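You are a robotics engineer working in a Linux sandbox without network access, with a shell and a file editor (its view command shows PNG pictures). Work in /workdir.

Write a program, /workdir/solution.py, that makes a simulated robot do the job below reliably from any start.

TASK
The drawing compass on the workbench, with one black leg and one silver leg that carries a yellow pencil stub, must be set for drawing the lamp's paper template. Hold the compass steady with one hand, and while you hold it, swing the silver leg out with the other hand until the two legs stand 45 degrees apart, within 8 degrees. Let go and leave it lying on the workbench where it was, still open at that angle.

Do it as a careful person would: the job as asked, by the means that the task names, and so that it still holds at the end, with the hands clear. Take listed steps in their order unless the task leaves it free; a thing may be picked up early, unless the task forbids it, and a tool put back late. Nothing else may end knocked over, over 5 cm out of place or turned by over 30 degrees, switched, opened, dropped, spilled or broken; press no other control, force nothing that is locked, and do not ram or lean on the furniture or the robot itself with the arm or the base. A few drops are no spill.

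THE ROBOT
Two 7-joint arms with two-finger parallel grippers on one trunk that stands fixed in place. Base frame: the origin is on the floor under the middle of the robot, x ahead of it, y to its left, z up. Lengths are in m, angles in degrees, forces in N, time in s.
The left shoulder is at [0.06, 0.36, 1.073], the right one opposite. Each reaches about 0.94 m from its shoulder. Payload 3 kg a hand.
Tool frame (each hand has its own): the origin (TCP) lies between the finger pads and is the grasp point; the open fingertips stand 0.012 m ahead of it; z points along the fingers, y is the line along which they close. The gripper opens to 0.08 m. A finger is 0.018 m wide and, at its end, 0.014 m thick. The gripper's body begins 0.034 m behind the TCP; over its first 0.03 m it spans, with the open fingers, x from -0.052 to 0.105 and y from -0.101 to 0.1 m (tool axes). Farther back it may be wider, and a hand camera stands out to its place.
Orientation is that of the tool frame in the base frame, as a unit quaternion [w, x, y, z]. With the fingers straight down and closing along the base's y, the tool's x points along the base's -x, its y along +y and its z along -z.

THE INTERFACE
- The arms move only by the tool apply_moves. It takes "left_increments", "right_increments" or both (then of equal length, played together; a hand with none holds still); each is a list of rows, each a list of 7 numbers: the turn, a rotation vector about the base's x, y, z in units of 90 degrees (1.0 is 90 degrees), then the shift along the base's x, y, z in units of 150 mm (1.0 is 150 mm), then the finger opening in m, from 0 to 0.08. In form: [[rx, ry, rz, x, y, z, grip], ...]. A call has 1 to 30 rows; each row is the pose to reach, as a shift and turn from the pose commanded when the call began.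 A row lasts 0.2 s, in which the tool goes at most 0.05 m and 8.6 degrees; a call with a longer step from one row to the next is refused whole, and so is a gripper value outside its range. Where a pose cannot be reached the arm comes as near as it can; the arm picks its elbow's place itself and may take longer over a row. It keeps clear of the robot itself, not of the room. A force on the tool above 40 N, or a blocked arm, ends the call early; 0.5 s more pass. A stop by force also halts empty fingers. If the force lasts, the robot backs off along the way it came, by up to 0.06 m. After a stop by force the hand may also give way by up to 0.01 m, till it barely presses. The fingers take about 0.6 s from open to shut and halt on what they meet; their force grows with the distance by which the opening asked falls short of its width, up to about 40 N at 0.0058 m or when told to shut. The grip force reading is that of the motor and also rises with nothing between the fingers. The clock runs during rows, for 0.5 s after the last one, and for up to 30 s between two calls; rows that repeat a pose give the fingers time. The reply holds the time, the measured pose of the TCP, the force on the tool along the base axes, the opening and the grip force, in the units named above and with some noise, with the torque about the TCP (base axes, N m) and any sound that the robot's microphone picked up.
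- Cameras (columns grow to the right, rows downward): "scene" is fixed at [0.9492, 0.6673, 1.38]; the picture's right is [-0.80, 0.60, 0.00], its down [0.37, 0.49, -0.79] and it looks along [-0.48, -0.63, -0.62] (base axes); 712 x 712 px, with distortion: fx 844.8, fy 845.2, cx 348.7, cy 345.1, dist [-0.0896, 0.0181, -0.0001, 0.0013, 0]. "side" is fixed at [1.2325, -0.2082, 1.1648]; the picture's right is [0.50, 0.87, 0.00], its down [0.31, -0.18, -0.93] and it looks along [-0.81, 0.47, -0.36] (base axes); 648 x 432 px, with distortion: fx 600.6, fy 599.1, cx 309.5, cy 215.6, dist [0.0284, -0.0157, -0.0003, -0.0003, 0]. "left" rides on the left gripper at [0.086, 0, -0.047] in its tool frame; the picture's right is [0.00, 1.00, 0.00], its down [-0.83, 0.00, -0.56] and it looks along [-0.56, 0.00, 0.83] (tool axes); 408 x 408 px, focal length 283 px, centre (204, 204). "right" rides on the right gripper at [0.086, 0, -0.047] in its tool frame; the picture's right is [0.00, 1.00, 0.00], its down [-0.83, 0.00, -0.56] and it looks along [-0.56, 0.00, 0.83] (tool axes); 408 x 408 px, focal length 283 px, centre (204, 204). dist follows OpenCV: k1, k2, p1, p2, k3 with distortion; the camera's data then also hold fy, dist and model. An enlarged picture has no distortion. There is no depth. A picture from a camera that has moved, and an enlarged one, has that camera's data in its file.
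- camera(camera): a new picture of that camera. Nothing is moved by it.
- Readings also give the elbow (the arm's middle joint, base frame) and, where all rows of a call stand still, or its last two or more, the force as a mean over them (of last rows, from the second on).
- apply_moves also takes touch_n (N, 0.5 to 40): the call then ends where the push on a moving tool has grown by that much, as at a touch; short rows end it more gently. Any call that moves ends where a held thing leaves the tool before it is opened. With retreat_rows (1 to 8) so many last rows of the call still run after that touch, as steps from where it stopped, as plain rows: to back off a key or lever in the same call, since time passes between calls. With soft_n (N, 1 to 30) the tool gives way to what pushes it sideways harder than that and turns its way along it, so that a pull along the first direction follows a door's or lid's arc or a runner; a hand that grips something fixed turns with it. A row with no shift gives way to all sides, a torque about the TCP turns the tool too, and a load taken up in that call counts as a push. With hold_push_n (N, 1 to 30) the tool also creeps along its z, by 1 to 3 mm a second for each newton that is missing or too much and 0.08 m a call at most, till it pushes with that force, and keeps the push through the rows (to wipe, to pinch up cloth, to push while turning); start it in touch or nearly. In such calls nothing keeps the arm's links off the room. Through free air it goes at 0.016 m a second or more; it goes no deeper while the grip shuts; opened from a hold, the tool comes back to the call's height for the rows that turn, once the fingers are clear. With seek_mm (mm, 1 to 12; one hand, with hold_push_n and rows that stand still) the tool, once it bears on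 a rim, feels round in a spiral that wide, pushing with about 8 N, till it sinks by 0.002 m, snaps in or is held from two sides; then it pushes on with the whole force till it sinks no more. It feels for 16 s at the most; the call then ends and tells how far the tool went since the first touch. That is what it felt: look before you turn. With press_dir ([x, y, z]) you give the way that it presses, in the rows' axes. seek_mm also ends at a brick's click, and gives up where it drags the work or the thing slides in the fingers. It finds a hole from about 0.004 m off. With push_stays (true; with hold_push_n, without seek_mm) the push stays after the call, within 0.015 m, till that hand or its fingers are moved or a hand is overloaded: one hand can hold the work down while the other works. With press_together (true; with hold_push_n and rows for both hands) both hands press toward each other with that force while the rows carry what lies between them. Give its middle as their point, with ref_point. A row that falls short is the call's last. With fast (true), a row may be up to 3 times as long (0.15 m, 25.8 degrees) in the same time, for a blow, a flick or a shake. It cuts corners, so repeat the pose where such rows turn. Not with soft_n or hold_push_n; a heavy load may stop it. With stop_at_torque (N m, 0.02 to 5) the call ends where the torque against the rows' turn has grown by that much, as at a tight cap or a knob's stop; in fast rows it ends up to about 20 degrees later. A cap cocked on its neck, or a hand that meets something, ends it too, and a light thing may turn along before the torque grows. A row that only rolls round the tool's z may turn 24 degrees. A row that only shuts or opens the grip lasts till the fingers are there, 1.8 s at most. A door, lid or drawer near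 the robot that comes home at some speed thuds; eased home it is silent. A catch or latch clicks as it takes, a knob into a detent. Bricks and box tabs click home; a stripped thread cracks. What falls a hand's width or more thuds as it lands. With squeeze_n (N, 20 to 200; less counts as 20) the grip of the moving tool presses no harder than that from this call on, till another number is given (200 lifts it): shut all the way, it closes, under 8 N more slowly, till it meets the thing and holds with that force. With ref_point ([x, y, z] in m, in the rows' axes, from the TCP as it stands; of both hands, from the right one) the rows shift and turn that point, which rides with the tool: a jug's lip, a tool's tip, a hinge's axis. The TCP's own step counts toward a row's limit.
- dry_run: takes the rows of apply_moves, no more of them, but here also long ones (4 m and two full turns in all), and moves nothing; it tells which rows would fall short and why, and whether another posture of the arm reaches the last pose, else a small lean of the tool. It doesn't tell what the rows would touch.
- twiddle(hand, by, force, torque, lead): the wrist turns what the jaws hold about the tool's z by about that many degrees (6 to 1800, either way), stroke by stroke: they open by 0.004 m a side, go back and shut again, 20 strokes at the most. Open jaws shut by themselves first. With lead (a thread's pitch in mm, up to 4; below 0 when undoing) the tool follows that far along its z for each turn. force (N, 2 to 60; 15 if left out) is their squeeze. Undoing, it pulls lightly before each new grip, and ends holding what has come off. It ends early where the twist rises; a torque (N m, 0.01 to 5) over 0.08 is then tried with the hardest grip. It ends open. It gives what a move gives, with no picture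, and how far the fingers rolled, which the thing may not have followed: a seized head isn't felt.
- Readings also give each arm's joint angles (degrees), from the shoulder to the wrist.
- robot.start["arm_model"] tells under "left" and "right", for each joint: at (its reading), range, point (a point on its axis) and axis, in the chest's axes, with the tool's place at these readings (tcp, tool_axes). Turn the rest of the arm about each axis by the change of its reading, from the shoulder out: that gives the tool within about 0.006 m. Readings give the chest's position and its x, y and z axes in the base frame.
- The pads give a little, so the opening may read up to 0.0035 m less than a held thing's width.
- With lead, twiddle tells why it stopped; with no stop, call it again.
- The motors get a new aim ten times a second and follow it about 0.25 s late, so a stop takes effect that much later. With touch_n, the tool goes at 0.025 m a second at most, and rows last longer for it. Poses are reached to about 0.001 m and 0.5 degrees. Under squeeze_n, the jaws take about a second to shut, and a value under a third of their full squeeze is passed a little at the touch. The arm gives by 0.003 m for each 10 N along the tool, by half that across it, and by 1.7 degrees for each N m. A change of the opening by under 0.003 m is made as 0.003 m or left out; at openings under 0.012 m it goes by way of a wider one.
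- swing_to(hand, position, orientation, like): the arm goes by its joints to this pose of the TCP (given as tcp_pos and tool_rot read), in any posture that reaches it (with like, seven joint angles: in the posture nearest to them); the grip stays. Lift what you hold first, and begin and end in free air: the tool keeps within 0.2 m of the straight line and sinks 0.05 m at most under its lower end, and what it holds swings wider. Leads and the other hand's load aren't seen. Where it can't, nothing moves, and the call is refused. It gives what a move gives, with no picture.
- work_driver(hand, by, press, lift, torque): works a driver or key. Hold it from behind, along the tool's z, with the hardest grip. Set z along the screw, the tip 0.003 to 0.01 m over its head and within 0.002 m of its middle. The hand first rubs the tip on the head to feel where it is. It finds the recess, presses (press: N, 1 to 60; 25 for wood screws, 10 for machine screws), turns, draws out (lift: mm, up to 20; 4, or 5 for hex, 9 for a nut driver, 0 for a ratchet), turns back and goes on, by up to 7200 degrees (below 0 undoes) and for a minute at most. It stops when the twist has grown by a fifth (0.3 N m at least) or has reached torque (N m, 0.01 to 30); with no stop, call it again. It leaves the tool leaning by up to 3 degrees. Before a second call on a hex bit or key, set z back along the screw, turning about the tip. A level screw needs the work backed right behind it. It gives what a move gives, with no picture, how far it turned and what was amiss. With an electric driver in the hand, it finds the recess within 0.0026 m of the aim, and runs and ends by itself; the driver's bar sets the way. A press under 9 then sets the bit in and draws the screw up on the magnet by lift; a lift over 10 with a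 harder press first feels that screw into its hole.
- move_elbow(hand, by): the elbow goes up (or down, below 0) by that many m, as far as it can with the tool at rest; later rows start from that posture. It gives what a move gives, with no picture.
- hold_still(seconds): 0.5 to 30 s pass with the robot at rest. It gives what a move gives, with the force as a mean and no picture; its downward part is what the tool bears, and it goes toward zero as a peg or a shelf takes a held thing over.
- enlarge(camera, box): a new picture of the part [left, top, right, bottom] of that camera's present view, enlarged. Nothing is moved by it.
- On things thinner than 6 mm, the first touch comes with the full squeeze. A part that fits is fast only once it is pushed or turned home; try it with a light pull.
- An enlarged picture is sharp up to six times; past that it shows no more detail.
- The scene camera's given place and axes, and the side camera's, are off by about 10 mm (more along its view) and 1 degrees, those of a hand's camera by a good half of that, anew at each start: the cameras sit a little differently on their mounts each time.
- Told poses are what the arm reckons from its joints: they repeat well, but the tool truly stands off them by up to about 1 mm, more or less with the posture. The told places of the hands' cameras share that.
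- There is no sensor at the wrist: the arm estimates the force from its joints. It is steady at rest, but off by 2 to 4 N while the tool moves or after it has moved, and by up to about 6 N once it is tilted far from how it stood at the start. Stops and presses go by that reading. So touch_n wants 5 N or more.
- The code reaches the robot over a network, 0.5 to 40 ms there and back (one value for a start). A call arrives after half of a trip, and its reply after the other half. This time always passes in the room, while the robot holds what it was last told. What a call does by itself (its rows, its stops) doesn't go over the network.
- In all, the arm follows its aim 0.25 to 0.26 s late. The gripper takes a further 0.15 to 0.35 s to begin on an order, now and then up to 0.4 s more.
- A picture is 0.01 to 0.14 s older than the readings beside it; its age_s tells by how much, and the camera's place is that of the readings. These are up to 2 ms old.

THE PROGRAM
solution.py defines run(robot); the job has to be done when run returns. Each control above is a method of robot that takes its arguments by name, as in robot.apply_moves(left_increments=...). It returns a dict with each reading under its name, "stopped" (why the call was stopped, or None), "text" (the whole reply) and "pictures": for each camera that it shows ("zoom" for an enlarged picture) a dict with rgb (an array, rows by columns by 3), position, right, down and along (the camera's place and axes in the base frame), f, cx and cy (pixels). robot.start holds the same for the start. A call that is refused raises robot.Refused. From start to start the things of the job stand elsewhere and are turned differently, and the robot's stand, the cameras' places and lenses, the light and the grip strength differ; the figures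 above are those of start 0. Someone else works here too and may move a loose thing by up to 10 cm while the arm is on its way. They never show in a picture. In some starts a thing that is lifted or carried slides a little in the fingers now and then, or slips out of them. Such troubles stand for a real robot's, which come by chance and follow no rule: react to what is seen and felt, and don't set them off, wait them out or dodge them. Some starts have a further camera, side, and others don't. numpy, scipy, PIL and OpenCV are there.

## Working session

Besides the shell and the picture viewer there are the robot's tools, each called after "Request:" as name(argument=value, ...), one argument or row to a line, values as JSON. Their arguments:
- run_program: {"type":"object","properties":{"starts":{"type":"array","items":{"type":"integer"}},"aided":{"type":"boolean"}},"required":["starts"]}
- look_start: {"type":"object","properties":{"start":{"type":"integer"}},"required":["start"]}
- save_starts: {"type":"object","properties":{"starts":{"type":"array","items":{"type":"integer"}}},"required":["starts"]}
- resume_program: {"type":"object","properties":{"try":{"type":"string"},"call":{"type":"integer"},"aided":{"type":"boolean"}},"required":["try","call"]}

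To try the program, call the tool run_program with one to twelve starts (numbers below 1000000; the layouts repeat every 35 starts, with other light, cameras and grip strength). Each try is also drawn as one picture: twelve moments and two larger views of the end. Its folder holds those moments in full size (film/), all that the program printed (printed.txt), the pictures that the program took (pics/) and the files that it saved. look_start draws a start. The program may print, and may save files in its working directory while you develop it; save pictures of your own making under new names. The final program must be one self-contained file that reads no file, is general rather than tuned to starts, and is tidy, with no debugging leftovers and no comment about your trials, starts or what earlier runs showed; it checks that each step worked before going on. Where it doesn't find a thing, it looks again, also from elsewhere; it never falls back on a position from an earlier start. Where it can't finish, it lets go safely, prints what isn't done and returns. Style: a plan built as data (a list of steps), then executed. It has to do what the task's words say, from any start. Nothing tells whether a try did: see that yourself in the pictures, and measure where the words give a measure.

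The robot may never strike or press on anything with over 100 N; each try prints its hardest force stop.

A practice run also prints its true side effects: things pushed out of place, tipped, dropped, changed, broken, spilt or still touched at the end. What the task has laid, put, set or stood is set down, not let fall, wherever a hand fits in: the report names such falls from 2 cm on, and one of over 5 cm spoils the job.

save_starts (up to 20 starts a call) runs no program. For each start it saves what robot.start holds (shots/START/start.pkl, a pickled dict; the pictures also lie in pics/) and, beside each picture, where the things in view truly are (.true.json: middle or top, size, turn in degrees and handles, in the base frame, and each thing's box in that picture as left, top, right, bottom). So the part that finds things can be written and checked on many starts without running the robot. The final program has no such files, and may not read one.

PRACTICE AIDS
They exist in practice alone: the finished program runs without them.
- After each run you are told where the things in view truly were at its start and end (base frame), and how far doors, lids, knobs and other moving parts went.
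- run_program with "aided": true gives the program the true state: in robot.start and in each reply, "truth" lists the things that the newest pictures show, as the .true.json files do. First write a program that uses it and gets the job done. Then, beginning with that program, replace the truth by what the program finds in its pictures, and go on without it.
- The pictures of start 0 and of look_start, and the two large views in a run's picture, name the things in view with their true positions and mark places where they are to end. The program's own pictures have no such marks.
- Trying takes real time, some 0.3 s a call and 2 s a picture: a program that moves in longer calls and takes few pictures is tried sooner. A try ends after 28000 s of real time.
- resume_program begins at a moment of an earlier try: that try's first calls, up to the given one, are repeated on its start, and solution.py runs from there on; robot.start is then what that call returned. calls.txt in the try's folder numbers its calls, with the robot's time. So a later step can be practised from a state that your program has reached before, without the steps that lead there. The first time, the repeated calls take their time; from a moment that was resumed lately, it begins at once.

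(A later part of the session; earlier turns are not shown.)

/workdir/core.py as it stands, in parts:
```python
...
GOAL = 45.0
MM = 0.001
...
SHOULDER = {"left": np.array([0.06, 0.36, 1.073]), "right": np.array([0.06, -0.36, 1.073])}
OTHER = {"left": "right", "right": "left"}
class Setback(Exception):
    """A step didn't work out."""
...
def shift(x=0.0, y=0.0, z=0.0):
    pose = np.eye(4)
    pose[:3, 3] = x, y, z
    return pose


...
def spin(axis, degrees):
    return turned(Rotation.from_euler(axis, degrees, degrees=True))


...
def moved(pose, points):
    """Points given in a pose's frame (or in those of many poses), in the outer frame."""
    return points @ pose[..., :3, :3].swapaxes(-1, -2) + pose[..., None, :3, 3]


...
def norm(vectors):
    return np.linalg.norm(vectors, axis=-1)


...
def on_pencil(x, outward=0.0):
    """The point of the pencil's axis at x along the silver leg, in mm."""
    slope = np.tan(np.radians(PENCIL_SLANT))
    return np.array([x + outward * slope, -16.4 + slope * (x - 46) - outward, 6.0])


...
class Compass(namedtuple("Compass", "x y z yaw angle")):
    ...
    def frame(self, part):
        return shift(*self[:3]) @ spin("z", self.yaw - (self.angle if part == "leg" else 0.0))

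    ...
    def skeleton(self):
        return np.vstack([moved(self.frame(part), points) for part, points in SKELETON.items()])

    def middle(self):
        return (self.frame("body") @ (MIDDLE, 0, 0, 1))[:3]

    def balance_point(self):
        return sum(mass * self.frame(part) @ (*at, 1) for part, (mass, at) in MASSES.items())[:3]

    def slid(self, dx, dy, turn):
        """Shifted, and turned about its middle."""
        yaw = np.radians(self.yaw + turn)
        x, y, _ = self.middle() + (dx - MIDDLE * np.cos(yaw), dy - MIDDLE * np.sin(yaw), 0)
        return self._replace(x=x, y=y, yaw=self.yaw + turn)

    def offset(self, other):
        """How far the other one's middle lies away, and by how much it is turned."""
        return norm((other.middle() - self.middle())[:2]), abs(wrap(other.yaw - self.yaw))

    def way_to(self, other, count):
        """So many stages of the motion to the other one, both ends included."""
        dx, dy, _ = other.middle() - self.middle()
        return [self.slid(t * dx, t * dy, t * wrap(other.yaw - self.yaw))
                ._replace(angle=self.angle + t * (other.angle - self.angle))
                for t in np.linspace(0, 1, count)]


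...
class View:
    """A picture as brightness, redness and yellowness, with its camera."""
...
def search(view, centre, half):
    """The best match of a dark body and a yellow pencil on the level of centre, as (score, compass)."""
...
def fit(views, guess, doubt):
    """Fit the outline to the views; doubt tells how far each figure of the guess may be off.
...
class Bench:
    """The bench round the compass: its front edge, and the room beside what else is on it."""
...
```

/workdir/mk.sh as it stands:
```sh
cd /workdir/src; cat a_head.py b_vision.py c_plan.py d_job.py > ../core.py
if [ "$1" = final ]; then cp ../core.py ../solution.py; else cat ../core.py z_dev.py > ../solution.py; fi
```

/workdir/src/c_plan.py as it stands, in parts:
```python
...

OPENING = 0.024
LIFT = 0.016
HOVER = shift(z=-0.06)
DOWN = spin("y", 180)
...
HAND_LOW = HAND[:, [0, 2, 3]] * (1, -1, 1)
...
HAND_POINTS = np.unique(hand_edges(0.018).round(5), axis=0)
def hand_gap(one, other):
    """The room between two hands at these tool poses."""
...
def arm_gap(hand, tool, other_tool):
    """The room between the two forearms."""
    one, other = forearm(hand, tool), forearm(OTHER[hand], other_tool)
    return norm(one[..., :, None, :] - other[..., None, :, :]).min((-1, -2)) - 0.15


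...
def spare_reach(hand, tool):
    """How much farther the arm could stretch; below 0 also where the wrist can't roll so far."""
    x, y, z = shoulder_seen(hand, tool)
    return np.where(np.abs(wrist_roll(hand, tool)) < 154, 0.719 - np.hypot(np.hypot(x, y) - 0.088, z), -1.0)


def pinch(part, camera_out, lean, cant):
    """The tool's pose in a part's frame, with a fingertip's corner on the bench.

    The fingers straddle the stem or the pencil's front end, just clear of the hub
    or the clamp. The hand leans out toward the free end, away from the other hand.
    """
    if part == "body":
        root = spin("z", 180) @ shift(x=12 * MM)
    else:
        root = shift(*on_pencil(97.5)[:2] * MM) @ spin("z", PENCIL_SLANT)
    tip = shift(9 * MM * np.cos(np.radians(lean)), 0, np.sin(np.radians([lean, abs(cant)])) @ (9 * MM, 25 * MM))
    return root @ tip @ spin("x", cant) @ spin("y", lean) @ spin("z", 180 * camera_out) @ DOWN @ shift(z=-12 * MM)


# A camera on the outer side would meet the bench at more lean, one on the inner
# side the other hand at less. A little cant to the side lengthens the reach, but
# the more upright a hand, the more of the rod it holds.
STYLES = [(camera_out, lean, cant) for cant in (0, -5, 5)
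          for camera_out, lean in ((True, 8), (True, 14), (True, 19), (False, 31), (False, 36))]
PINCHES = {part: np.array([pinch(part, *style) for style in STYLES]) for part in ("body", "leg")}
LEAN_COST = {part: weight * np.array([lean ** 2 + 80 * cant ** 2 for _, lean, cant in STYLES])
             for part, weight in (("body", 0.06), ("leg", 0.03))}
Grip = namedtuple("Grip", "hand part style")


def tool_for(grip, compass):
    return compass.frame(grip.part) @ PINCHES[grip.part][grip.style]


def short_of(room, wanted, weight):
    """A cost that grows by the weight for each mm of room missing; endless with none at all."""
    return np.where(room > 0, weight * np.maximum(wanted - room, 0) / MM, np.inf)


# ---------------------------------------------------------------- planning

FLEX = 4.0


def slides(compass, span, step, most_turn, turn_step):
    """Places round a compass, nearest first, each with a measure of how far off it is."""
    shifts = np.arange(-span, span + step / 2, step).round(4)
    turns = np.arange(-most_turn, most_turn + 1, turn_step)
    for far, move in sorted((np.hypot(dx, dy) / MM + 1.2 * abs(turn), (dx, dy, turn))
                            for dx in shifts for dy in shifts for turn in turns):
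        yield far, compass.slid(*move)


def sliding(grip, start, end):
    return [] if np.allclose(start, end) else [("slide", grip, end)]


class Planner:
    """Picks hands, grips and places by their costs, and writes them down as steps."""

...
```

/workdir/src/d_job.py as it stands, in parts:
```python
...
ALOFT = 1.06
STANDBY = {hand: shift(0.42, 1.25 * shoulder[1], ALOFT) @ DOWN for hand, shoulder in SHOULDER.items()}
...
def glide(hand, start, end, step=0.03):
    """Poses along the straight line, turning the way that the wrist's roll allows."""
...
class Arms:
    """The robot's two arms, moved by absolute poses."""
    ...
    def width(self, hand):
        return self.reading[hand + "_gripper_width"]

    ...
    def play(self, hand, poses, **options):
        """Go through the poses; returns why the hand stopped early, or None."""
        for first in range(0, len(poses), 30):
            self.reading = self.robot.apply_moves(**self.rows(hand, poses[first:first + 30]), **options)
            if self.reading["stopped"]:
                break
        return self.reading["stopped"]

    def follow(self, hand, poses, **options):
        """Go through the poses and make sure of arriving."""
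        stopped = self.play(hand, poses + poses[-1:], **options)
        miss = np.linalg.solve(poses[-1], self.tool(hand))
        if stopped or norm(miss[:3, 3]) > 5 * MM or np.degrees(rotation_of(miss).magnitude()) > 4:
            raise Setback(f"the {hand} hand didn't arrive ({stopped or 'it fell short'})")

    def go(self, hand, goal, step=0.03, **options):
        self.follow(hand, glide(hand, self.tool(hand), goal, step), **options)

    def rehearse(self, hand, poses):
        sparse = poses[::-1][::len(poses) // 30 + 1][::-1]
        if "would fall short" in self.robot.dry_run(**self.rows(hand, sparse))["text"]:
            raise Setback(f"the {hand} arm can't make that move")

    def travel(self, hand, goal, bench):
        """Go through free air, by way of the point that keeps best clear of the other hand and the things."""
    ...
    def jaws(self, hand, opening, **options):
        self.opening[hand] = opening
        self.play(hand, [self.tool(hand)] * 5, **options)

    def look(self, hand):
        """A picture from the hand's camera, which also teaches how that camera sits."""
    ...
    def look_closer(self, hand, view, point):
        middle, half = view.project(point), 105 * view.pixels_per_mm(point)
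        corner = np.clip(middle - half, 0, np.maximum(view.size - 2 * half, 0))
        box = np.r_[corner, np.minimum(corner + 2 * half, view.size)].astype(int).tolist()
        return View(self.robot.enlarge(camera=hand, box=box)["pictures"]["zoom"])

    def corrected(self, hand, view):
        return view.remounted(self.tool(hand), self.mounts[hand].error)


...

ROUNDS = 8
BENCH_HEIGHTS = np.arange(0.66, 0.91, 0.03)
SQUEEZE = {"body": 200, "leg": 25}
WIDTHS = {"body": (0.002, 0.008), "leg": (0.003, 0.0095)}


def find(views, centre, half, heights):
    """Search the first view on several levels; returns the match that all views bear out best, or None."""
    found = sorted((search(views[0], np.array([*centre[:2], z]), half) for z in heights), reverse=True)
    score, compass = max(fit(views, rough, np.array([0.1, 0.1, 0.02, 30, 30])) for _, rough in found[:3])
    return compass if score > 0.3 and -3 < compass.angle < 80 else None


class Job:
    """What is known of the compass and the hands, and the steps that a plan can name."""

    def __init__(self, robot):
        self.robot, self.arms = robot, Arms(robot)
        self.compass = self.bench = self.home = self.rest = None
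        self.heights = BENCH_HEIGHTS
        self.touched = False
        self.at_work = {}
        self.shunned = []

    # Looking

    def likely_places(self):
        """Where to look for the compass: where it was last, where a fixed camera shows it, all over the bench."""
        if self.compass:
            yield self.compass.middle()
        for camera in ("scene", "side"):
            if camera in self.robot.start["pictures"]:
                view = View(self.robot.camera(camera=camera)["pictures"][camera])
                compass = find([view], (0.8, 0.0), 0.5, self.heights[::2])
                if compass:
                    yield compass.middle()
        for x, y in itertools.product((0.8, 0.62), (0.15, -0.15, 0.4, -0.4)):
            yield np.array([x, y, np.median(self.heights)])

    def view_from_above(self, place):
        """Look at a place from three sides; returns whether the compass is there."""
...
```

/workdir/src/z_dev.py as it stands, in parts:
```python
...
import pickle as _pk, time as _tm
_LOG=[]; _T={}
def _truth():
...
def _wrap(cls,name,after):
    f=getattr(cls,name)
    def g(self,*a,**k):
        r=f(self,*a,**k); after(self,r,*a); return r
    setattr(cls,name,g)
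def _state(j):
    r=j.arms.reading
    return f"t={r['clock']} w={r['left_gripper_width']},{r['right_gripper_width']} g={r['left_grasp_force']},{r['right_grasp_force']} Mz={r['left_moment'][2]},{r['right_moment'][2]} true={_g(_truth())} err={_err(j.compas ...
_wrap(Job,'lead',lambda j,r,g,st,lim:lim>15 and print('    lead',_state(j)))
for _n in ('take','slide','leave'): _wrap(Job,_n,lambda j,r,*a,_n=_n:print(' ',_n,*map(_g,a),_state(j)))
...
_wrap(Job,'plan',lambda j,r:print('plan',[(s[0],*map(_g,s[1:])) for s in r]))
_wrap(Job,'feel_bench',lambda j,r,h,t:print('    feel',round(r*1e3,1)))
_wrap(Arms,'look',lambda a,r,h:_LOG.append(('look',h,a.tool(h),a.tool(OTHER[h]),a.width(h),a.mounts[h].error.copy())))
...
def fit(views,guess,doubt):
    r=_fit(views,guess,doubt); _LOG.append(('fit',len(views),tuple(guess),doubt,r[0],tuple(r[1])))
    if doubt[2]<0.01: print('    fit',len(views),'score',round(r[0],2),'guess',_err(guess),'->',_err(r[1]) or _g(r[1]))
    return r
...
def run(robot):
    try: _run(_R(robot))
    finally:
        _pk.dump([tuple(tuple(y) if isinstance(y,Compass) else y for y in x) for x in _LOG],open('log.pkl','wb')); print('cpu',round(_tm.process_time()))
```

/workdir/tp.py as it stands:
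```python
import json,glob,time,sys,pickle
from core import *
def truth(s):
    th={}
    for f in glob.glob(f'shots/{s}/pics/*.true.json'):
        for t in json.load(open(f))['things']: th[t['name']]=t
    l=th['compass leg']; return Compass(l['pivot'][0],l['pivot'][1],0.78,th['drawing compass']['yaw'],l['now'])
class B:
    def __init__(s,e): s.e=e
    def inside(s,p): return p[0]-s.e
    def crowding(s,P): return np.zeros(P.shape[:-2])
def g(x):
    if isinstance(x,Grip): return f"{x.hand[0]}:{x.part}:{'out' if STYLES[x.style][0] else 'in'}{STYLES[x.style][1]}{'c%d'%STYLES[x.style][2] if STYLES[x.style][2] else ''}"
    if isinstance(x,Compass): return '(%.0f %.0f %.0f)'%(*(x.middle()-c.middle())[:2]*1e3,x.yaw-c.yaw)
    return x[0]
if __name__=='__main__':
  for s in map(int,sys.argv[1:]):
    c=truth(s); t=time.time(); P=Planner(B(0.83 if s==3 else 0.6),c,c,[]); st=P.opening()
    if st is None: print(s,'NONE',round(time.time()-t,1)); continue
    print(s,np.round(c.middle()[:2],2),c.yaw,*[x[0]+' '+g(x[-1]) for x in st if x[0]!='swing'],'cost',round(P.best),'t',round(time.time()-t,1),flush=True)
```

```bash
cd /workdir && cp -r src src_009 && python - <<'E'
import re
p=open('src/c_plan.py').read()
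head=p[:p.index('# A camera on the outer side')]
head=head.replace('on_pencil(97.5)','on_pencil(99)')
tail='''# A camera on the outer side would meet the bench at more lean, one on the inner
# side the other hand at less. A little cant to the side lengthens the reach, but
# only a fairly upright hand holds enough of the stem to bear the hinge's friction.
STYLES = [(camera_out, lean, cant) for cant in (0, -5, 5)
          for camera_out, lean in ((True, 8), (True, 14), (True, 19), (False, 31), (False, 36))]
UPRIGHT = [style for style, (camera_out, _, cant) in enumerate(STYLES) if camera_out and not cant]
PINCHES = {part: np.array([pinch(part, *style) for style in STYLES]) for part in ("body", "leg")}
LEAN_COST = {part: weight * np.array([lean ** 2 + 80 * cant ** 2 for _, lean, cant in STYLES])
             for part, weight in (("body", 0.06), ("leg", 0.03))}
Grip = namedtuple("Grip", "hand part style")


def tool_for(grip, compass):
    return compass.frame(grip.part) @ PINCHES[grip.part][grip.style]


def short_of(room, wanted, weight):
    """A cost that grows by the weight for each mm of room missing; endless with none at all."""
    return np.where(room > 0, weight * np.maximum(wanted - room, 0) / MM, np.inf)


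# ---------------------------------------------------------------- planning

# Costs count like so many mm of sliding.
ANY_SLIDE, EXTRA_ROUND = 120, 500
OVERSHOOT = 6.0
Plan = namedtuple("Plan", "cost steps rest")
NO_PLAN = Plan(np.inf, None, None)


def slides(compass, span, step, most_turn, turn_step):
    """Places round a compass, nearest first, each with a measure of how far off it is."""
    shifts = np.arange(-span, span + step / 2, step).round(4)
    turns = np.arange(-most_turn, most_turn + 1, turn_step)
    for far, move in sorted((np.hypot(dx, dy) / MM + 1.2 * abs(turn), (dx, dy, turn))
                            for dx in shifts for dy in shifts for turn in turns):
        yield far, compass.slid(*move)


def sliding(grip, start, end):
    far, turn = start.offset(end)
    return [("slide", grip, end)] if far > 3 * MM or turn > 3 else []


class Planner:
    """Picks hands, grips and places by their costs, and writes them down as steps."""

    def __init__(self, bench, compass, home, shunned):
        self.bench, self.compass, self.shunned = bench, compass, shunned
        self.home = home._replace(z=compass.z, angle=GOAL)

    def strain(self, hand, part, *stages):
        """For each style of pinching the part: the cost of doing so at all these stages."""
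        worst = 0.0
        for compass in stages:
            tools = compass.frame(part) @ PINCHES[part]
            spare = np.minimum(spare_reach(hand, tools), spare_reach(hand, tools @ HOVER))
            cost = short_of(spare - 2 * MM, 12 * MM, 2)
            within = np.isfinite(cost)
            cost[within] += self.bench.crowding(moved(tools[within], HAND_POINTS))
            worst = np.maximum(worst, cost)
        return worst

    def awkwardness(self, hand, part):
        return LEAN_COST[part] + [40 * self.shunned.count(Grip(hand, part, style)) for style in range(len(STYLES))]

    def overhang(self, compass):
        """The cost of having the balance point near the bench's edge, or beyond it."""
        return 6 * max(0.025 - self.bench.inside(compass.balance_point()), 0) / MM

    def unrest(self, compass):
        """The cost of lying there: about to tip off, or against something."""
        return self.overhang(compass) + self.bench.crowding(compass.skeleton())

    def perch(self, compass):
        """The cost of being let go there."""
        return self.unrest(compass) if self.bench.inside(compass.balance_point()) > 0.01 else np.inf

    def passage(self, grip, start, end):
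        """The cost of the way between two stages."""
        stages = start.way_to(end, 9)
        tools = np.array([tool_for(grip, stage) for stage in stages])
        if spare_reach(grip.hand, tools).min() < 0:
            return np.inf
        return self.bench.crowding(moved(tools, HAND_POINTS)).max() + max(map(self.unrest, stages)) / 3

    def homes(self):
        """Places that pass for where the compass was, with their costs."""
        return [(3 * far, place) for far, place in slides(self.home, 0.032, 0.008, 16, 8)
                if self.home.offset(place)[0] < 0.035]

    def carrying(self, grips, places):
        """One of these grips (with their costs) slides the compass to one of these places and lets go."""
        best = NO_PLAN
        for cost, place in places:
            if cost + min(grips.values()) >= best.cost:
                break
            cost += self.perch(place)
            strains = {where: self.strain(*where, place) for where in {grip[:2] for grip in grips}}
            for grip, own in grips.items():
                total = cost + own + strains[grip[:2]][grip.style]
                if total < best.cost:
                    total += self.passage(grip, self.compass, place)
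                if total < best.cost:
                    best = Plan(total, [("take", grip), *sliding(grip, self.compass, place), ("leave", grip.hand)], place)
        return best

    def moving(self, places):
        """Either hand takes the compass to one of these places."""
        return self.carrying({Grip(hand, part, style): cost for hand, part in itertools.product(SHOULDER, PINCHES)
                              for style, cost in enumerate(self.strain(hand, part, self.compass)
                                                           + self.awkwardness(hand, part))}, places)

    def stowing(self, grips):
        """Steps by which hands that hold the compass get rid of it where it can't fall."""
        plan = NO_PLAN
        if self.overhang(self.compass):
            plan = self.carrying(dict.fromkeys(grips, 0), ((far / 2, place) for far, place
                                                           in slides(self.compass, 0.06, 0.015, 90, 15)))
        (_, keeper), *steps = plan.steps or [("take", grips[0]), ("leave", grips[0].hand)]
        return [("leave", grip.hand) for grip in grips if grip != keeper] + steps

    def pairing(self, opened):
        """The cost of each style of holding the stem beside each style of holding the pencil."""
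        room = np.zeros((len(STYLES),) * 2)
        for stem, pencil in itertools.product(UPRIGHT, range(len(STYLES))):
            room[stem, pencil] = min(
                hand_gap(stage.frame("body") @ PINCHES["body"][stem] @ a, stage.frame("leg") @ PINCHES["leg"][pencil] @ b)
                for stage in (self.compass, opened) for a, b in ((shift(), shift()), (shift(), HOVER), (HOVER, shift())))
        return short_of(room - 20 * MM, 8 * MM, 8)

    def crew(self, holder, pairing):
        """With this hand on the stem, for each pair of styles: what it costs wherever the work is done,
        who fetches the compass and who takes it back (0 holder, 1 mover, 2 an extra round), and where to."""
        homes, costs = self.homes(), pairing
        fetch, back, rests = [], [], []
        for hand, part, shape in ((holder, "body", (-1, 1)), (OTHER[holder], "leg", (1, -1))):
            ends = np.array([cost + self.perch(place) + self.strain(hand, part, place) for cost, place in homes])
            rests.append([homes[i][1] for i in ends.argmin(0)])
            back.append(ends.min(0).reshape(shape) + 10 * (part == "leg"))
            fetch.append(self.strain(hand, part, self.compass).reshape(shape) + 10 * (part == "leg"))
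            costs = costs + self.awkwardness(hand, part).reshape(shape)
        fetch, back = (np.array(np.broadcast_arrays(*options, EXTRA_ROUND)) for options in (fetch, back))
        return holder, costs + fetch.min(0) + back.min(0), fetch.argmin(0), back.argmin(0), rests

    def job_at(self, work, grips, first, last, rests):
        """The plan for opening the compass at this place, with the cost of its passages."""
        now, done = self.compass, work._replace(angle=GOAL)
        cost = self.passage(grips[1], work, done)
        if last == 2:
            cost, ending, rest = cost + self.perch(done), [("leave", grip.hand) for grip in grips[::-1]], None
        else:
            grip, rest = grips[last], rests[last][grips[last].style]
            cost += self.passage(grip, done, rest)
            ending = [("leave", OTHER[grip.hand]), *sliding(grip, done, rest), ("leave", grip.hand)]
        if first == 2:
            fetch = self.moving([(0, work)])
            return Plan(cost + fetch.cost, fetch.steps, None)
        return Plan(cost + self.passage(grips[first], now, work),
                    [("take", grips[first]), *sliding(grips[first], now, work),
                     ("take", grips[1 - first]), ("swing", grips[1]), *ending], rest)

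    def opening(self):
        """The best plan for setting the angle."""
        swung = GOAL + np.copysign(OVERSHOOT, GOAL - self.compass.angle)
        pairing = self.pairing(self.compass._replace(angle=swung))
        crews = [self.crew(holder, pairing) for holder in SHOULDER]
        least = min(crew[1].min() for crew in crews)
        best = NO_PLAN
        for far, work in slides(self.compass, 0.24, 0.02, 100, 10):
            far += ANY_SLIDE * (far > 0)
            if far + least >= best.cost:
                break
            opened = work._replace(angle=swung)
            for holder, costs, first, last, rests in crews:
                costs = far + costs + self.strain(holder, "body", work)[:, None]
                if costs.min() >= best.cost:
                    continue
                costs += self.strain(OTHER[holder], "leg", work, opened)
                if costs.min() >= best.cost:
                    continue
                stems = (work.frame("body") @ PINCHES["body"])[:, None]
                for stage in (work, opened):
                    costs += short_of(arm_gap(holder, stems, stage.frame("leg") @ PINCHES["leg"]) - 28 * MM, 30 * MM, 1)
                styles = np.unravel_index(costs.argmin(), costs.shape)
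                if costs[styles] < best.cost:
                    grips = Grip(holder, "body", styles[0]), Grip(OTHER[holder], "leg", styles[1])
                    plan = self.job_at(work, grips, first[styles], last[styles], rests)
                    if plan.cost + costs[styles] < best.cost:
                        best = plan._replace(cost=plan.cost + costs[styles])
        return best
'''
open('src/c_plan.py','w').write(head+tail)

p=open('src/d_job.py').read()
head=p[:p.index('ROUNDS = 8')]
tail='''ROUNDS = 8
BENCH_HEIGHTS = np.arange(0.66, 0.91, 0.03)
SQUEEZE = {"body": 200, "leg": 25}
THINNEST, THICKEST = 2 * MM, {"body": 7.5 * MM, "leg": 9 * MM}
SKIM = 0.7 * MM     # the fingertips' height over the bench
DROOP = 3.5 * MM    # how far a part sags that overhangs the bench's edge
HOIST = 8 * MM      # an overhanging compass is held so much higher, to clear the edge
PRYING = 4.3 / MM   # the stem's turn in the fingers, per widening of the jaws
Sighting = namedtuple("Sighting", "score compass bench")


def find(views, centre, half, heights):
    """Search the first view on several levels; returns the match that all views bear out best, or None."""
    found = sorted((search(views[0], np.array([*centre[:2], z]), half) for z in heights), reverse=True)
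    score, compass = max(fit(views, rough, np.array([0.1, 0.1, 0.02, 30, 30])) for _, rough in found[:3])
    return compass if score > 0.3 and -3 < compass.angle < 80 else None


class Job:
    """What is known of the compass and the hands, and the steps that a plan can name."""

    def __init__(self, robot):
        self.robot, self.arms = robot, Arms(robot)
        self.compass = self.bench = self.home = self.rest = None
        self.heights = BENCH_HEIGHTS
        self.touched = self.hoisted = False
        self.flex, self.last_swing = 3.0, 0
        self.at_work = {}
        self.shunned = []

    # Looking

    def likely_places(self):
        """Where to look for the compass: where it was last, where a fixed camera shows it, all over the bench."""
        if self.compass:
            yield self.compass.middle()
        for camera in ("scene", "side"):
            if camera in self.robot.start["pictures"]:
                view = View(self.robot.camera(camera=camera)["pictures"][camera])
                compass = find([view], (0.8, 0.0), 0.5, self.heights[::2])
                if compass:
                    yield compass.middle()
        for x, y in itertools.product((0.8, 0.62), (0.15, -0.15, 0.4, -0.4)):
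            yield np.array([x, y, np.median(self.heights)])

    def view_from_above(self, place):
        """Look at a place from three sides, and closer at what may be the compass."""
        arms = self.arms
        hand = min(SHOULDER, key=lambda hand: norm(place - SHOULDER[hand]))
        dx, dy, _ = place - SHOULDER[hand]
        ray = shift(*SHOULDER[hand][:2], ALOFT) @ spin("z", np.degrees(np.arctan2(dy, dx)))
        ahead = min(np.hypot(dx, dy) - 0.07, 0.77)
        self.park(OTHER[hand])
        arms.opening[hand] = 0.08
        views = []
        for back, aside in ((0.07, 0.05), (0.07, -0.05), (0.0, 0.0)):
            arms.go(hand, ray @ shift(ahead - back, aside) @ DOWN @ spin("y", -10))
            views.insert(0, arms.look(hand))
        views = [arms.corrected(hand, view) for view in views]
        rough = find(views, place, 0.3, self.heights)
        sighting = Sighting(0.0, None, None)
        if rough:
            close = arms.corrected(hand, arms.look_closer(hand, views[0], rough.middle()))
            sighting = Sighting(*fit([close], rough, np.array([0.02, 0.02, 0.01, 10, 10])), Bench(views, rough))
        self.park(hand)
        return sighting

    def survey(self):
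        best = Sighting(0.45, None, None)
        for place in self.likely_places():
            best = max(best, self.view_from_above(place), key=lambda sighting: sighting.score)
            if best.score > 0.65:
                break
        if not best.compass:
            raise Setback("the compass is nowhere to be seen")
        self.compass, self.bench = best.compass, best.bench
        if not self.touched:
            self.home = self.rest = self.compass
        self.flex = np.clip(self.flex + self.last_swing * (GOAL - self.compass.angle), 0, 10)
        self.last_swing = 0

    def sight(self, view, z):
        """From just above the grip: make sure that the compass is still there, and just where."""
        score, compass = fit([view], self.compass._replace(z=z), np.array([0.01, 0.01, 0.0001, 5, 2]))
        far, turn = self.compass.offset(compass)
        if score < 0.27 or far > 0.014 or turn > 12:
            raise Setback("the compass isn't where it should be")
        self.compass = compass

    # Steps

    def holds(self):
        return [grip for hand, grip in self.at_work.items() if grip and self.arms.width(hand) > THINNEST]

    def take(self, grip):
        arms, hand = self.arms, grip.hand
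        first = not self.holds()
        self.at_work[hand] = None
        arms.opening[hand] = OPENING
        arms.travel(hand, tool_for(grip, self.compass) @ HOVER, self.bench)
        view = arms.corrected(hand, arms.look(hand))
        self.sight(view, self.compass.z)
        tool = tool_for(grip, self.compass)
        if self.bench.inside(tool[:3, 3]) < 0:
            arms.opening[hand] = NARROW
        arms.go(hand, shift(z=LIFT) @ tool, 0.005, touch_n=8)
        floor = self.compass.z + self.feel_bench(hand, tool)
        if first and np.isfinite(floor):
            self.sight(view, floor)
        self.close_on(grip, max(floor + SKIM - self.compass.z, -DROOP if first or self.hoisted else 0))
        self.touched, self.heights = True, [self.compass.z]
        if first and self.bench.inside(self.compass.skeleton()).min() < -0.01:
            self.hoisted = True
            self.lead(grip, [self.compass._replace(z=self.compass.z + HOIST)], 12)

    def feel_bench(self, hand, tool):
        """Let the fingertips down till they touch twice alike; returns how much higher than expected."""
        last = np.inf
        for _ in range(4):
            if not self.arms.play(hand, glide(hand, self.arms.tool(hand), shift(z=-8 * MM) @ tool, 2 * MM), touch_n=5):
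                return -np.inf
            height = self.arms.tool(hand)[2, 3] - tool[2, 3]
            if abs(height - last) < 0.7 * MM and height < 6.5 * MM:
                return height
            last = height
            self.arms.go(hand, shift(z=height + 3 * MM) @ tool)
        raise Setback(f"something is under the {hand} hand's fingers")

    def close_on(self, grip, height):
        """Shut the jaws; where they catch the hub or the clamp, try again a little farther out."""
        arms, hand = self.arms, grip.hand
        opening = arms.opening[hand]
        for _ in range(3):
            tool = shift(z=height) @ tool_for(grip, self.compass)
            arms.go(hand, tool)
            arms.jaws(hand, 0.0, squeeze_n=SQUEEZE[grip.part])
            if arms.width(hand) < THICKEST[grip.part]:
                break
            arms.jaws(hand, opening)
            outward = tool[:2, 3] - self.compass.middle()[:2]
            self.compass = self.compass.slid(*outward / norm(outward) * 3 * MM, 0)
        if not THINNEST < arms.width(hand) < THICKEST[grip.part]:
            raise Setback(f"the {hand} hand has no proper hold")
        self.at_work[hand] = grip

    def lead(self, grip, stages, limit):
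        """Move the gripped part through these stages, pushing no harder than the limit."""
        arms, hand = self.arms, grip.hand
        stages = [self.compass, *stages]
        held = np.linalg.solve(self.compass.frame(grip.part), arms.tool(hand))
        poses = [stage.frame(grip.part) @ held for stage in stages]
        arms.rehearse(hand, poses[1:])
        try:
            arms.follow(hand, poses[1:], touch_n=limit)
        except Setback:
            self.compass = stages[np.argmin([norm(moved(pose, HAND_LOW) - moved(arms.tool(hand), HAND_LOW)).max()
                                             for pose in poses])]
            raise
        self.compass = stages[-1]
        if len(self.holds()) < len(self.at_work):
            raise Setback("the compass has slipped out of the fingers")

    def slide(self, grip, place):
        far, turn = self.compass.offset(place)
        stages = self.compass.way_to(place._replace(angle=self.compass.angle), int(far / 0.006 + turn / 3) + 2)
        self.lead(grip, stages[1:], 12)

    def swing(self, grip):
        """Swing the leg past the goal by as much as the hold on the stem gives, and ease back."""
        def turn_to(angle, pause):
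            angles = np.linspace(self.compass.angle, angle, int(abs(angle - self.compass.angle) / 1.5) + 2)
            self.lead(grip, [self.compass._replace(angle=stage) for stage in [*angles[1:], *[angle] * pause]], 20)

        way, snug = np.sign(GOAL - self.compass.angle), self.arms.width(OTHER[grip.hand])
        beyond, give = -np.inf, self.flex
        while give > beyond + 1.5:
            beyond = give
            turn_to(GOAL + way * beyond, 3)
            give = min(self.flex + PRYING * (self.arms.width(OTHER[grip.hand]) - snug), 15)
        turn_to(GOAL, 0)
        self.last_swing = way

    def leave(self, hand):
        """Let go, having set the compass down if this hand alone holds it up, and get clear."""
        arms = self.arms
        self.at_work[hand], last = None, [grip.hand for grip in self.holds()] in ([], [hand])
        if self.hoisted and last:
            self.hoisted, self.compass = False, self.compass._replace(z=self.compass.z - HOIST)
            if arms.width(hand) > THINNEST:
                arms.play(hand, glide(hand, arms.tool(hand), shift(z=-HOIST) @ arms.tool(hand), 2 * MM), touch_n=5)
        if not arms.opening[hand]:
            opening = OPENING if self.bench.inside(arms.tool(hand)[:3, 3]) > 0 else NARROW
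            arms.jaws(hand, opening)
            if arms.width(hand) < opening - 4 * MM:
                raise Setback(f"the {hand} hand doesn't open")
        tool = arms.tool(hand)
        if tool[2, 3] < self.compass.z + 0.04:
            arms.follow(hand, glide(hand, tool, shift(z=LIFT) @ tool, 0.005)
                        + glide(hand, shift(z=LIFT) @ tool, tool @ HOVER, 0.015))
        arms.travel(hand, STANDBY[hand], self.bench)
        del self.at_work[hand]

    def park(self, hand):
        if norm((self.arms.tool(hand) - STANDBY[hand])[:3, 3]) > 0.01:
            self.arms.go(hand, STANDBY[hand])

    # Rounds

    def planner(self):
        return Planner(self.bench, self.compass, self.home, self.shunned)

    def plan(self):
        """The steps that are still to do."""
        far, turn = self.rest.offset(self.compass)
        if abs(self.compass.angle - GOAL) > 5:
            plan = self.planner().opening()
        elif far > 0.012 or turn > 8:
            plan = self.planner().moving(self.planner().homes())
        else:
            return []
        if not plan.steps:
            raise Setback("the hands can't get at the compass where it lies")
        self.rest = plan.rest or self.home
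        return plan.steps

    def retreat(self):
        """The steps that get the hands clear, the empty ones first."""
        holds = self.holds()
        steps = [("leave", hand) for hand, grip in self.at_work.items() if grip not in holds]
        return steps + (self.planner().stowing(holds) if holds else [])

    def execute(self, steps):
        for name, *arguments in steps:
            try:
                getattr(self, name)(*arguments)
            except Setback:
                self.shunned += [grip for grip in arguments if isinstance(grip, Grip)]
                raise


def run(robot):
    job = Job(robot)
    troubles = (Setback, robot.Refused)
    for _ in range(ROUNDS):
        try:
            job.survey()
            steps = job.plan()
            if not steps:
                print(f"Done: the compass lies in its place, open at {job.compass.angle:.0f} degrees.")
                return
            job.execute(steps)
        except troubles as trouble:
            print(f"Setback: {trouble}.")
            for step in job.retreat():
                try:
                    job.execute([step])
                except troubles as further:
                    print(f"Setback while letting go: {further}.")
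    print("Not done: the compass isn't seen lying in its place, open at 45 degrees.")
'''
open('src/d_job.py','w').write(head+tail)
p=open('src/c_plan.py').read().replace('OPENING = 0.024\n','OPENING, NARROW = 0.024, 0.015\n'); open('src/c_plan.py','w').write(p)

p=open('tp.py').read().replace('st=P.opening()','pl=P.opening(); st=pl.steps').replace('round(P.best)','round(pl.cost)'); open('tp.py','w').write(p)
E
sh mk.sh; (python tp.py $(seq 0 17) > /tmp/a.txt &  python tp.py $(seq 18 34) > /tmp/b.txt; wait; cat /tmp/a.txt /tmp/b.txt)
```

```text
0 [0.77 0.2 ] -155.0 take l:leg:out19 slide (-60 -40 -100) take r:body:out14 leave r slide (0 0 0) leave l cost 355 t 1.1
1 [0.83 0.11] -62.0 take l:body:out14 slide (-20 -20 -30) take r:leg:out19 leave r slide (0 0 0) leave l cost 209 t 0.4
2 [ 0.7 -0. ] -73.0 take l:body:out14 take r:leg:out19 leave r leave l cost 23 t 0.4
3 [ 0.85 -0.02] -103.0 take r:leg:out19 slide (-20 20 20) take l:body:out19 leave l slide (24 0 0) leave r cost 553 t 9.1
4 [0.86 0.05] -84.0 take r:leg:in36c5 slide (-100 0 30) take l:body:out19 leave r slide (0 -0 8) leave l cost 485 t 1.0
5 [0.68 0.15] -52.0 take l:body:out14 take r:leg:out19 leave r leave l cost 23 t 0.4
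6 [0.78 0.17] 157.0 take l:leg:out19 slide (-80 -20 -50) take r:body:out14 leave r slide (0 0 0) leave l cost 305 t 0.6
7 [0.7  0.25] -173.0 take l:body:out14 slide (0 0 90) take r:leg:out19 leave r slide (0 0 0) leave l cost 261 t 0.6
8 [ 0.82 -0.02] 99.0 take l:leg:in36c-5 slide (-120 40 10) take r:body:out19 leave l slide (0 0 -8) leave r cost 445 t 0.8
9 [0.87 0.08] -39.0 take l:body:out14 slide (-60 -20 -40) take r:leg:out19 leave r slide (0 0 0) leave l cost 259 t 0.6
10 [0.7  0.29] 7.0 take l:body:out14 slide (-20 -20 -80) take r:leg:out19 leave r slide (0 0 0) leave l cost 282 t 1.1
11 [0.77 0.11] -171.0 take l:leg:out19 slide (-60 -20 -70) take r:body:out14 leave r slide (0 0 0) leave l cost 314 t 0.7
12 [ 0.72 -0.11] 7.0 take l:body:out14 slide (0 0 -40) take r:leg:out19 leave r slide (0 0 0) leave l cost 195 t 0.4
13 [ 0.77 -0.04] -132.0 take r:leg:out19 slide (0 0 30) take l:body:out14 leave l slide (0 0 0) leave r cost 205 t 0.4
14 [0.67 0.11] -172.0 take l:leg:out19 slide (0 -0 -60) take r:body:out14 leave r slide (0 0 0) leave l cost 235 t 0.6
15 [ 0.71 -0.11] 142.0 take r:body:out14 take l:leg:out19 leave l leave r cost 23 t 0.4
16 [ 0.87 -0.04] -12.0 take l:body:out14 slide (-40 -0 -60) take r:leg:out19 leave r slide (0 0 0) leave l cost 265 t 0.7
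17 [ 0.69 -0.07] -179.0 take l:leg:out19 slide (0 0 -30) take r:body:out14 leave r slide (0 0 0) leave l cost 199 t 0.4
18 [ 0.76 -0.1 ] 52.0 take r:body:out14 slide (-40 20 80) take l:leg:out19 leave l slide (0 0 0) leave r cost 289 t 0.9
19 [0.75 0.14] -49.0 take l:body:out14 slide (0 0 -20) take r:leg:out19 leave r slide (0 0 0) leave l cost 172 t 0.4
20 [ 0.81 -0.13] -166.0 take r:leg:out14 slide (0 0 100) take l:body:out19 leave l slide (0 0 0) leave r cost 291 t 0.5
21 [0.71 0.17] -141.0 take l:body:out19 slide (0 0 50) take r:leg:out19 leave r slide (0 0 0) leave l cost 212 t 0.5
22 [ 0.71 -0.18] -47.0 take l:body:out14 take r:leg:out19 leave r leave l cost 23 t 0.4
23 [ 0.76 -0.08] 100.0 take r:body:out14 slide (-40 20 30) take l:leg:out19 leave l slide (0 0 0) leave r cost 223 t 0.5
24 [0.85 0.01] -55.0 take l:body:out14 slide (-40 0 -20) take r:leg:out19 leave r slide (0 0 0) leave l cost 207 t 0.4
25 [ 0.82 -0.  ] 145.0 take l:leg:out19 slide (-100 -20 -10) take r:body:out14 leave r slide (0 0 8) leave l cost 310 t 0.5
26 [0.67 0.11] 50.0 take r:body:out14 slide (0 0 40) take l:leg:out19 leave l slide (0 0 0) leave r cost 191 t 0.4
27 [ 0.71 -0.09] -169.0 take l:leg:out19 slide (0 0 -50) take r:body:out14 leave r slide (0 0 0) leave l cost 223 t 0.4
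28 [0.76 0.09] 17.0 take l:body:out14 slide (0 0 -80) take r:leg:out19 leave r slide (0 0 0) leave l cost 240 t 0.6
29 [ 0.78 -0.02] -97.0 take l:body:out14 take r:leg:out19 leave r leave l cost 23 t 0.4
30 [0.71 0.18] 77.0 take r:body:out19 take l:leg:out14c-5 leave l leave r cost 100 t 0.4
31 [ 0.79 -0.08] 75.0 take r:body:out14 slide (-60 0 60) take l:leg:out19 leave l slide (0 0 0) leave r cost 288 t 0.8
32 [ 0.78 -0.15] -100.0 take r:leg:out14 slide (0 0 20) take l:body:out19 leave l slide (0 0 0) leave r cost 195 t 0.4
33 [0.79 0.09] -46.0 take l:body:out14 slide (0 0 -30) take r:leg:out19 leave r slide (0 0 0) leave l cost 179 t 0.4
34 [0.73 0.15] -176.0 take l:leg:out19 slide (-20 0 -80) take r:body:out14 leave r slide (0 0 0) leave l cost 279 t 0.6
```

```bash
cd /workdir && python - <<'E'
p=open('src/d_job.py').read()
p=p.replace('''        self.at_work[hand], last = None, [grip.hand for grip in self.holds()] in ([], [hand])
        if self.hoisted and last:
''','''        self.at_work[hand] = None
        if self.hoisted and not self.holds():
''')
open('src/d_job.py','w').write(p)
p=open('src/z_dev.py').read()
p=p.replace("_LOG=[]; _T={}","_LOG=[]; _T={}; _OUT=[]\n_print=print\ndef print(*a):\n    s=' '.join(map(str,a)); _OUT.append(s)\n    if s.startswith(('Setback','Done','Not done','cpu','   TEXT')): _print(s[:150])")
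p=p.replace("_wrap(Job,'lead',lambda j,r,g,st,lim:lim>15 and print('    lead',_state(j)))","_wrap(Job,'lead',lambda j,r,g,st,lim:(lim>15 or len(st)==1) and print('    lead',round(j.compass.angle,1),_state(j)))")
p=p.replace("if doubt[2]<0.01:","if doubt[0]<0.05:")
p=p.replace("print('cpu',round(_tm.process_time()))","print('cpu',round(_tm.process_time())); open('dev.txt','w').write('\\n'.join(_OUT)+'\\n')")
p=p.replace("_wrap(Job,'feel_bench'","_wrap(Job,'retreat',lambda j,r:print('retreat',[(s[0],*map(_g,s[1:])) for s in r]))\n_wrap(Arms,'jaws',lambda a,r,h,o:o==0 and print('    shut',a.width(h)))\n_wrap(Job,'feel_bench'")
open('src/z_dev.py','w').write(p)
E
sh mk.sh; python -c "import solution"; cat > rs.sh <<'E'
for d in /workdir/runs/$1; do echo "== $(basename $d)"; grep -E "${2:-.}" $d/dev.txt | cut -c1-${3:-200}; done
E
```

```text
(no output)
```

Request:
run_program(
  starts=[3,4,5,8,10,30],
  aided=true,
)

```text
start 3: the program ran to its end; ended at 898 s after 452 calls; force stops 0; side effects: compass on the floor; compass was pushed out of place; compass was dropped, not set down; picture: runs/010_start3/film.png
truly, at the start (base frame, m): drawing compass middle [0.855, -0.02, 0.786], turned -103.0 degrees; compass leg middle [0.828, -0.029, 0.784], turned to 12.0 degrees (shut 0.0, open 75.0)
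truly, at the end (base frame, m): drawing compass middle [0.757, -0.343, 0.006], turned -42.0 degrees; compass leg middle [0.756, -0.368, 0.006], turned to 7.3 degrees (shut 0.0, open 75.0)
truly, parts that move: compass leg turns from 0 (shut) to 75 (open) degrees: 12 at the start, 7.3 to 12.1 on the way, 7.3 at the end
Setback: the compass isn't where it should be.
Setback: the right hand didn't arrive (it fell short).
Setback: the right hand didn't arrive (stopped in row 11 (left hand): the held thing left the tool; the commanded pose is now the measured one).
   TEXT ['heard: thud, thud']
Setback: the compass isn't where it should be.
Setback: the compass is nowhere to be seen.
Setback: the compass isn't where it should be.
Setback: the compass is nowhere to be seen.
Setback: the compass isn't where it should be.
Not done: the compass isn't seen lying in its place, open at 45 degrees.
cpu 292

start 4: the program ran to its end; ended at 199 s after 83 calls; force stops 1, the hardest at 41 N; side effects: none; picture: runs/010_start4/film.png
truly, at the start (base frame, m): drawing compass middle [0.858, 0.051, 0.786], turned -84.0 degrees; compass leg middle [0.836, 0.033, 0.786], turned to 12.0 degrees (shut 0.0, open 75.0)
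truly, at the end (base frame, m): drawing compass middle [0.861, 0.052, 0.786], turned -84.0 degrees; compass leg middle [0.804, 0.055, 0.786], turned to 45.0 degrees (shut 0.0, open 75.0)
truly, parts that move: compass leg turns from 0 (shut) to 75 (open) degrees: 12 at the start, 12 to 45 on the way, 45 at the end
Setback: the right hand didn't arrive (stopped in row 16 (left hand): the force on the tool passed its limit at 41 N (the readings are from after the 
Done: the compass lies in its place, open at 45 degrees.
cpu 39

start 5: the program ran to its end; ended at 110 s after 48 calls; force stops 0; side effects: none; picture: runs/010_start5/film.png
truly, at the start (base frame, m): drawing compass middle [0.678, 0.147, 0.786], turned -52.0 degrees; compass leg middle [0.668, 0.121, 0.786], turned to 12.0 degrees (shut 0.0, open 75.0)
truly, at the end (base frame, m): drawing compass middle [0.691, 0.15, 0.786], turned -50.0 degrees; compass leg middle [0.641, 0.121, 0.786], turned to 45.5 degrees (shut 0.0, open 75.0)
truly, parts that move: compass leg turns from 0 (shut) to 75 (open) degrees: 12 at the start, 12 to 45.5 on the way, 45.5 at the end
Done: the compass lies in its place, open at 45 degrees.
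cpu 28

start 8: the program ran to its end; ended at 128 s after 50 calls; force stops 0; side effects: none; picture: runs/010_start8/film.png
truly, at the start (base frame, m): drawing compass middle [0.82, -0.017, 0.786], turned 99.0 degrees; compass leg middle [0.842, 0.001, 0.786], turned to 12.0 degrees (shut 0.0, open 75.0); pencil middle [0.861, -0.535, 0.784], turned 4.0 degrees
truly, at the end (base frame, m): drawing compass middle [0.818, -0.017, 0.786], turned 91.0 degrees; compass leg middle [0.873, -0.023, 0.786], turned to 42.6 degrees (shut 0.0, open 75.0)
truly, parts that move: compass leg turns from 0 (shut) to 75 (open) degrees: 12 at the start, 12 to 42.6 on the way, 42.6 at the end
Done: the compass lies in its place, open at 43 degrees.
cpu 29

start 10: the program ran to its end; ended at 120 s after 52 calls; force stops 0; side effects: none; picture: runs/010_start10/film.png
truly, at the start (base frame, m): drawing compass middle [0.701, 0.287, 0.786], turned 7.0 degrees; compass leg middle [0.719, 0.265, 0.786], turned to 12.0 degrees (shut 0.0, open 75.0); teaspoon middle [0.93, -0.115, 0.787], turned -8.0 degrees
truly, at the end (base frame, m): drawing compass middle [0.703, 0.288, 0.786], turned 6.0 degrees; compass leg middle [0.701, 0.232, 0.786], turned to 43.8 degrees (shut 0.0, open 75.0)
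truly, parts that move: compass leg turns from 0 (shut) to 75 (open) degrees: 12 at the start, 12 to 43.8 on the way, 43.8 at the end
Done: the compass lies in its place, open at 44 degrees.
cpu 30

start 30: the program ran to its end; ended at 109 s after 45 calls; force stops 0; side effects: none; picture: runs/010_start30/film.png
truly, at the start (base frame, m): drawing compass middle [0.707, 0.182, 0.786], turned 77.0 degrees; compass leg middle [0.734, 0.191, 0.786], turned to 12.0 degrees (shut 0.0, open 75.0)
truly, at the end (base frame, m): drawing compass middle [0.705, 0.183, 0.786], turned 77.0 degrees; compass leg middle [0.759, 0.16, 0.786], turned to 46.6 degrees (shut 0.0, open 75.0)
truly, parts that move: compass leg turns from 0 (shut) to 75 (open) degrees: 12 at the start, 11.3 to 46.6 on the way, 46.6 at the end
Done: the compass lies in its place, open at 47 degrees.
cpu 28
```

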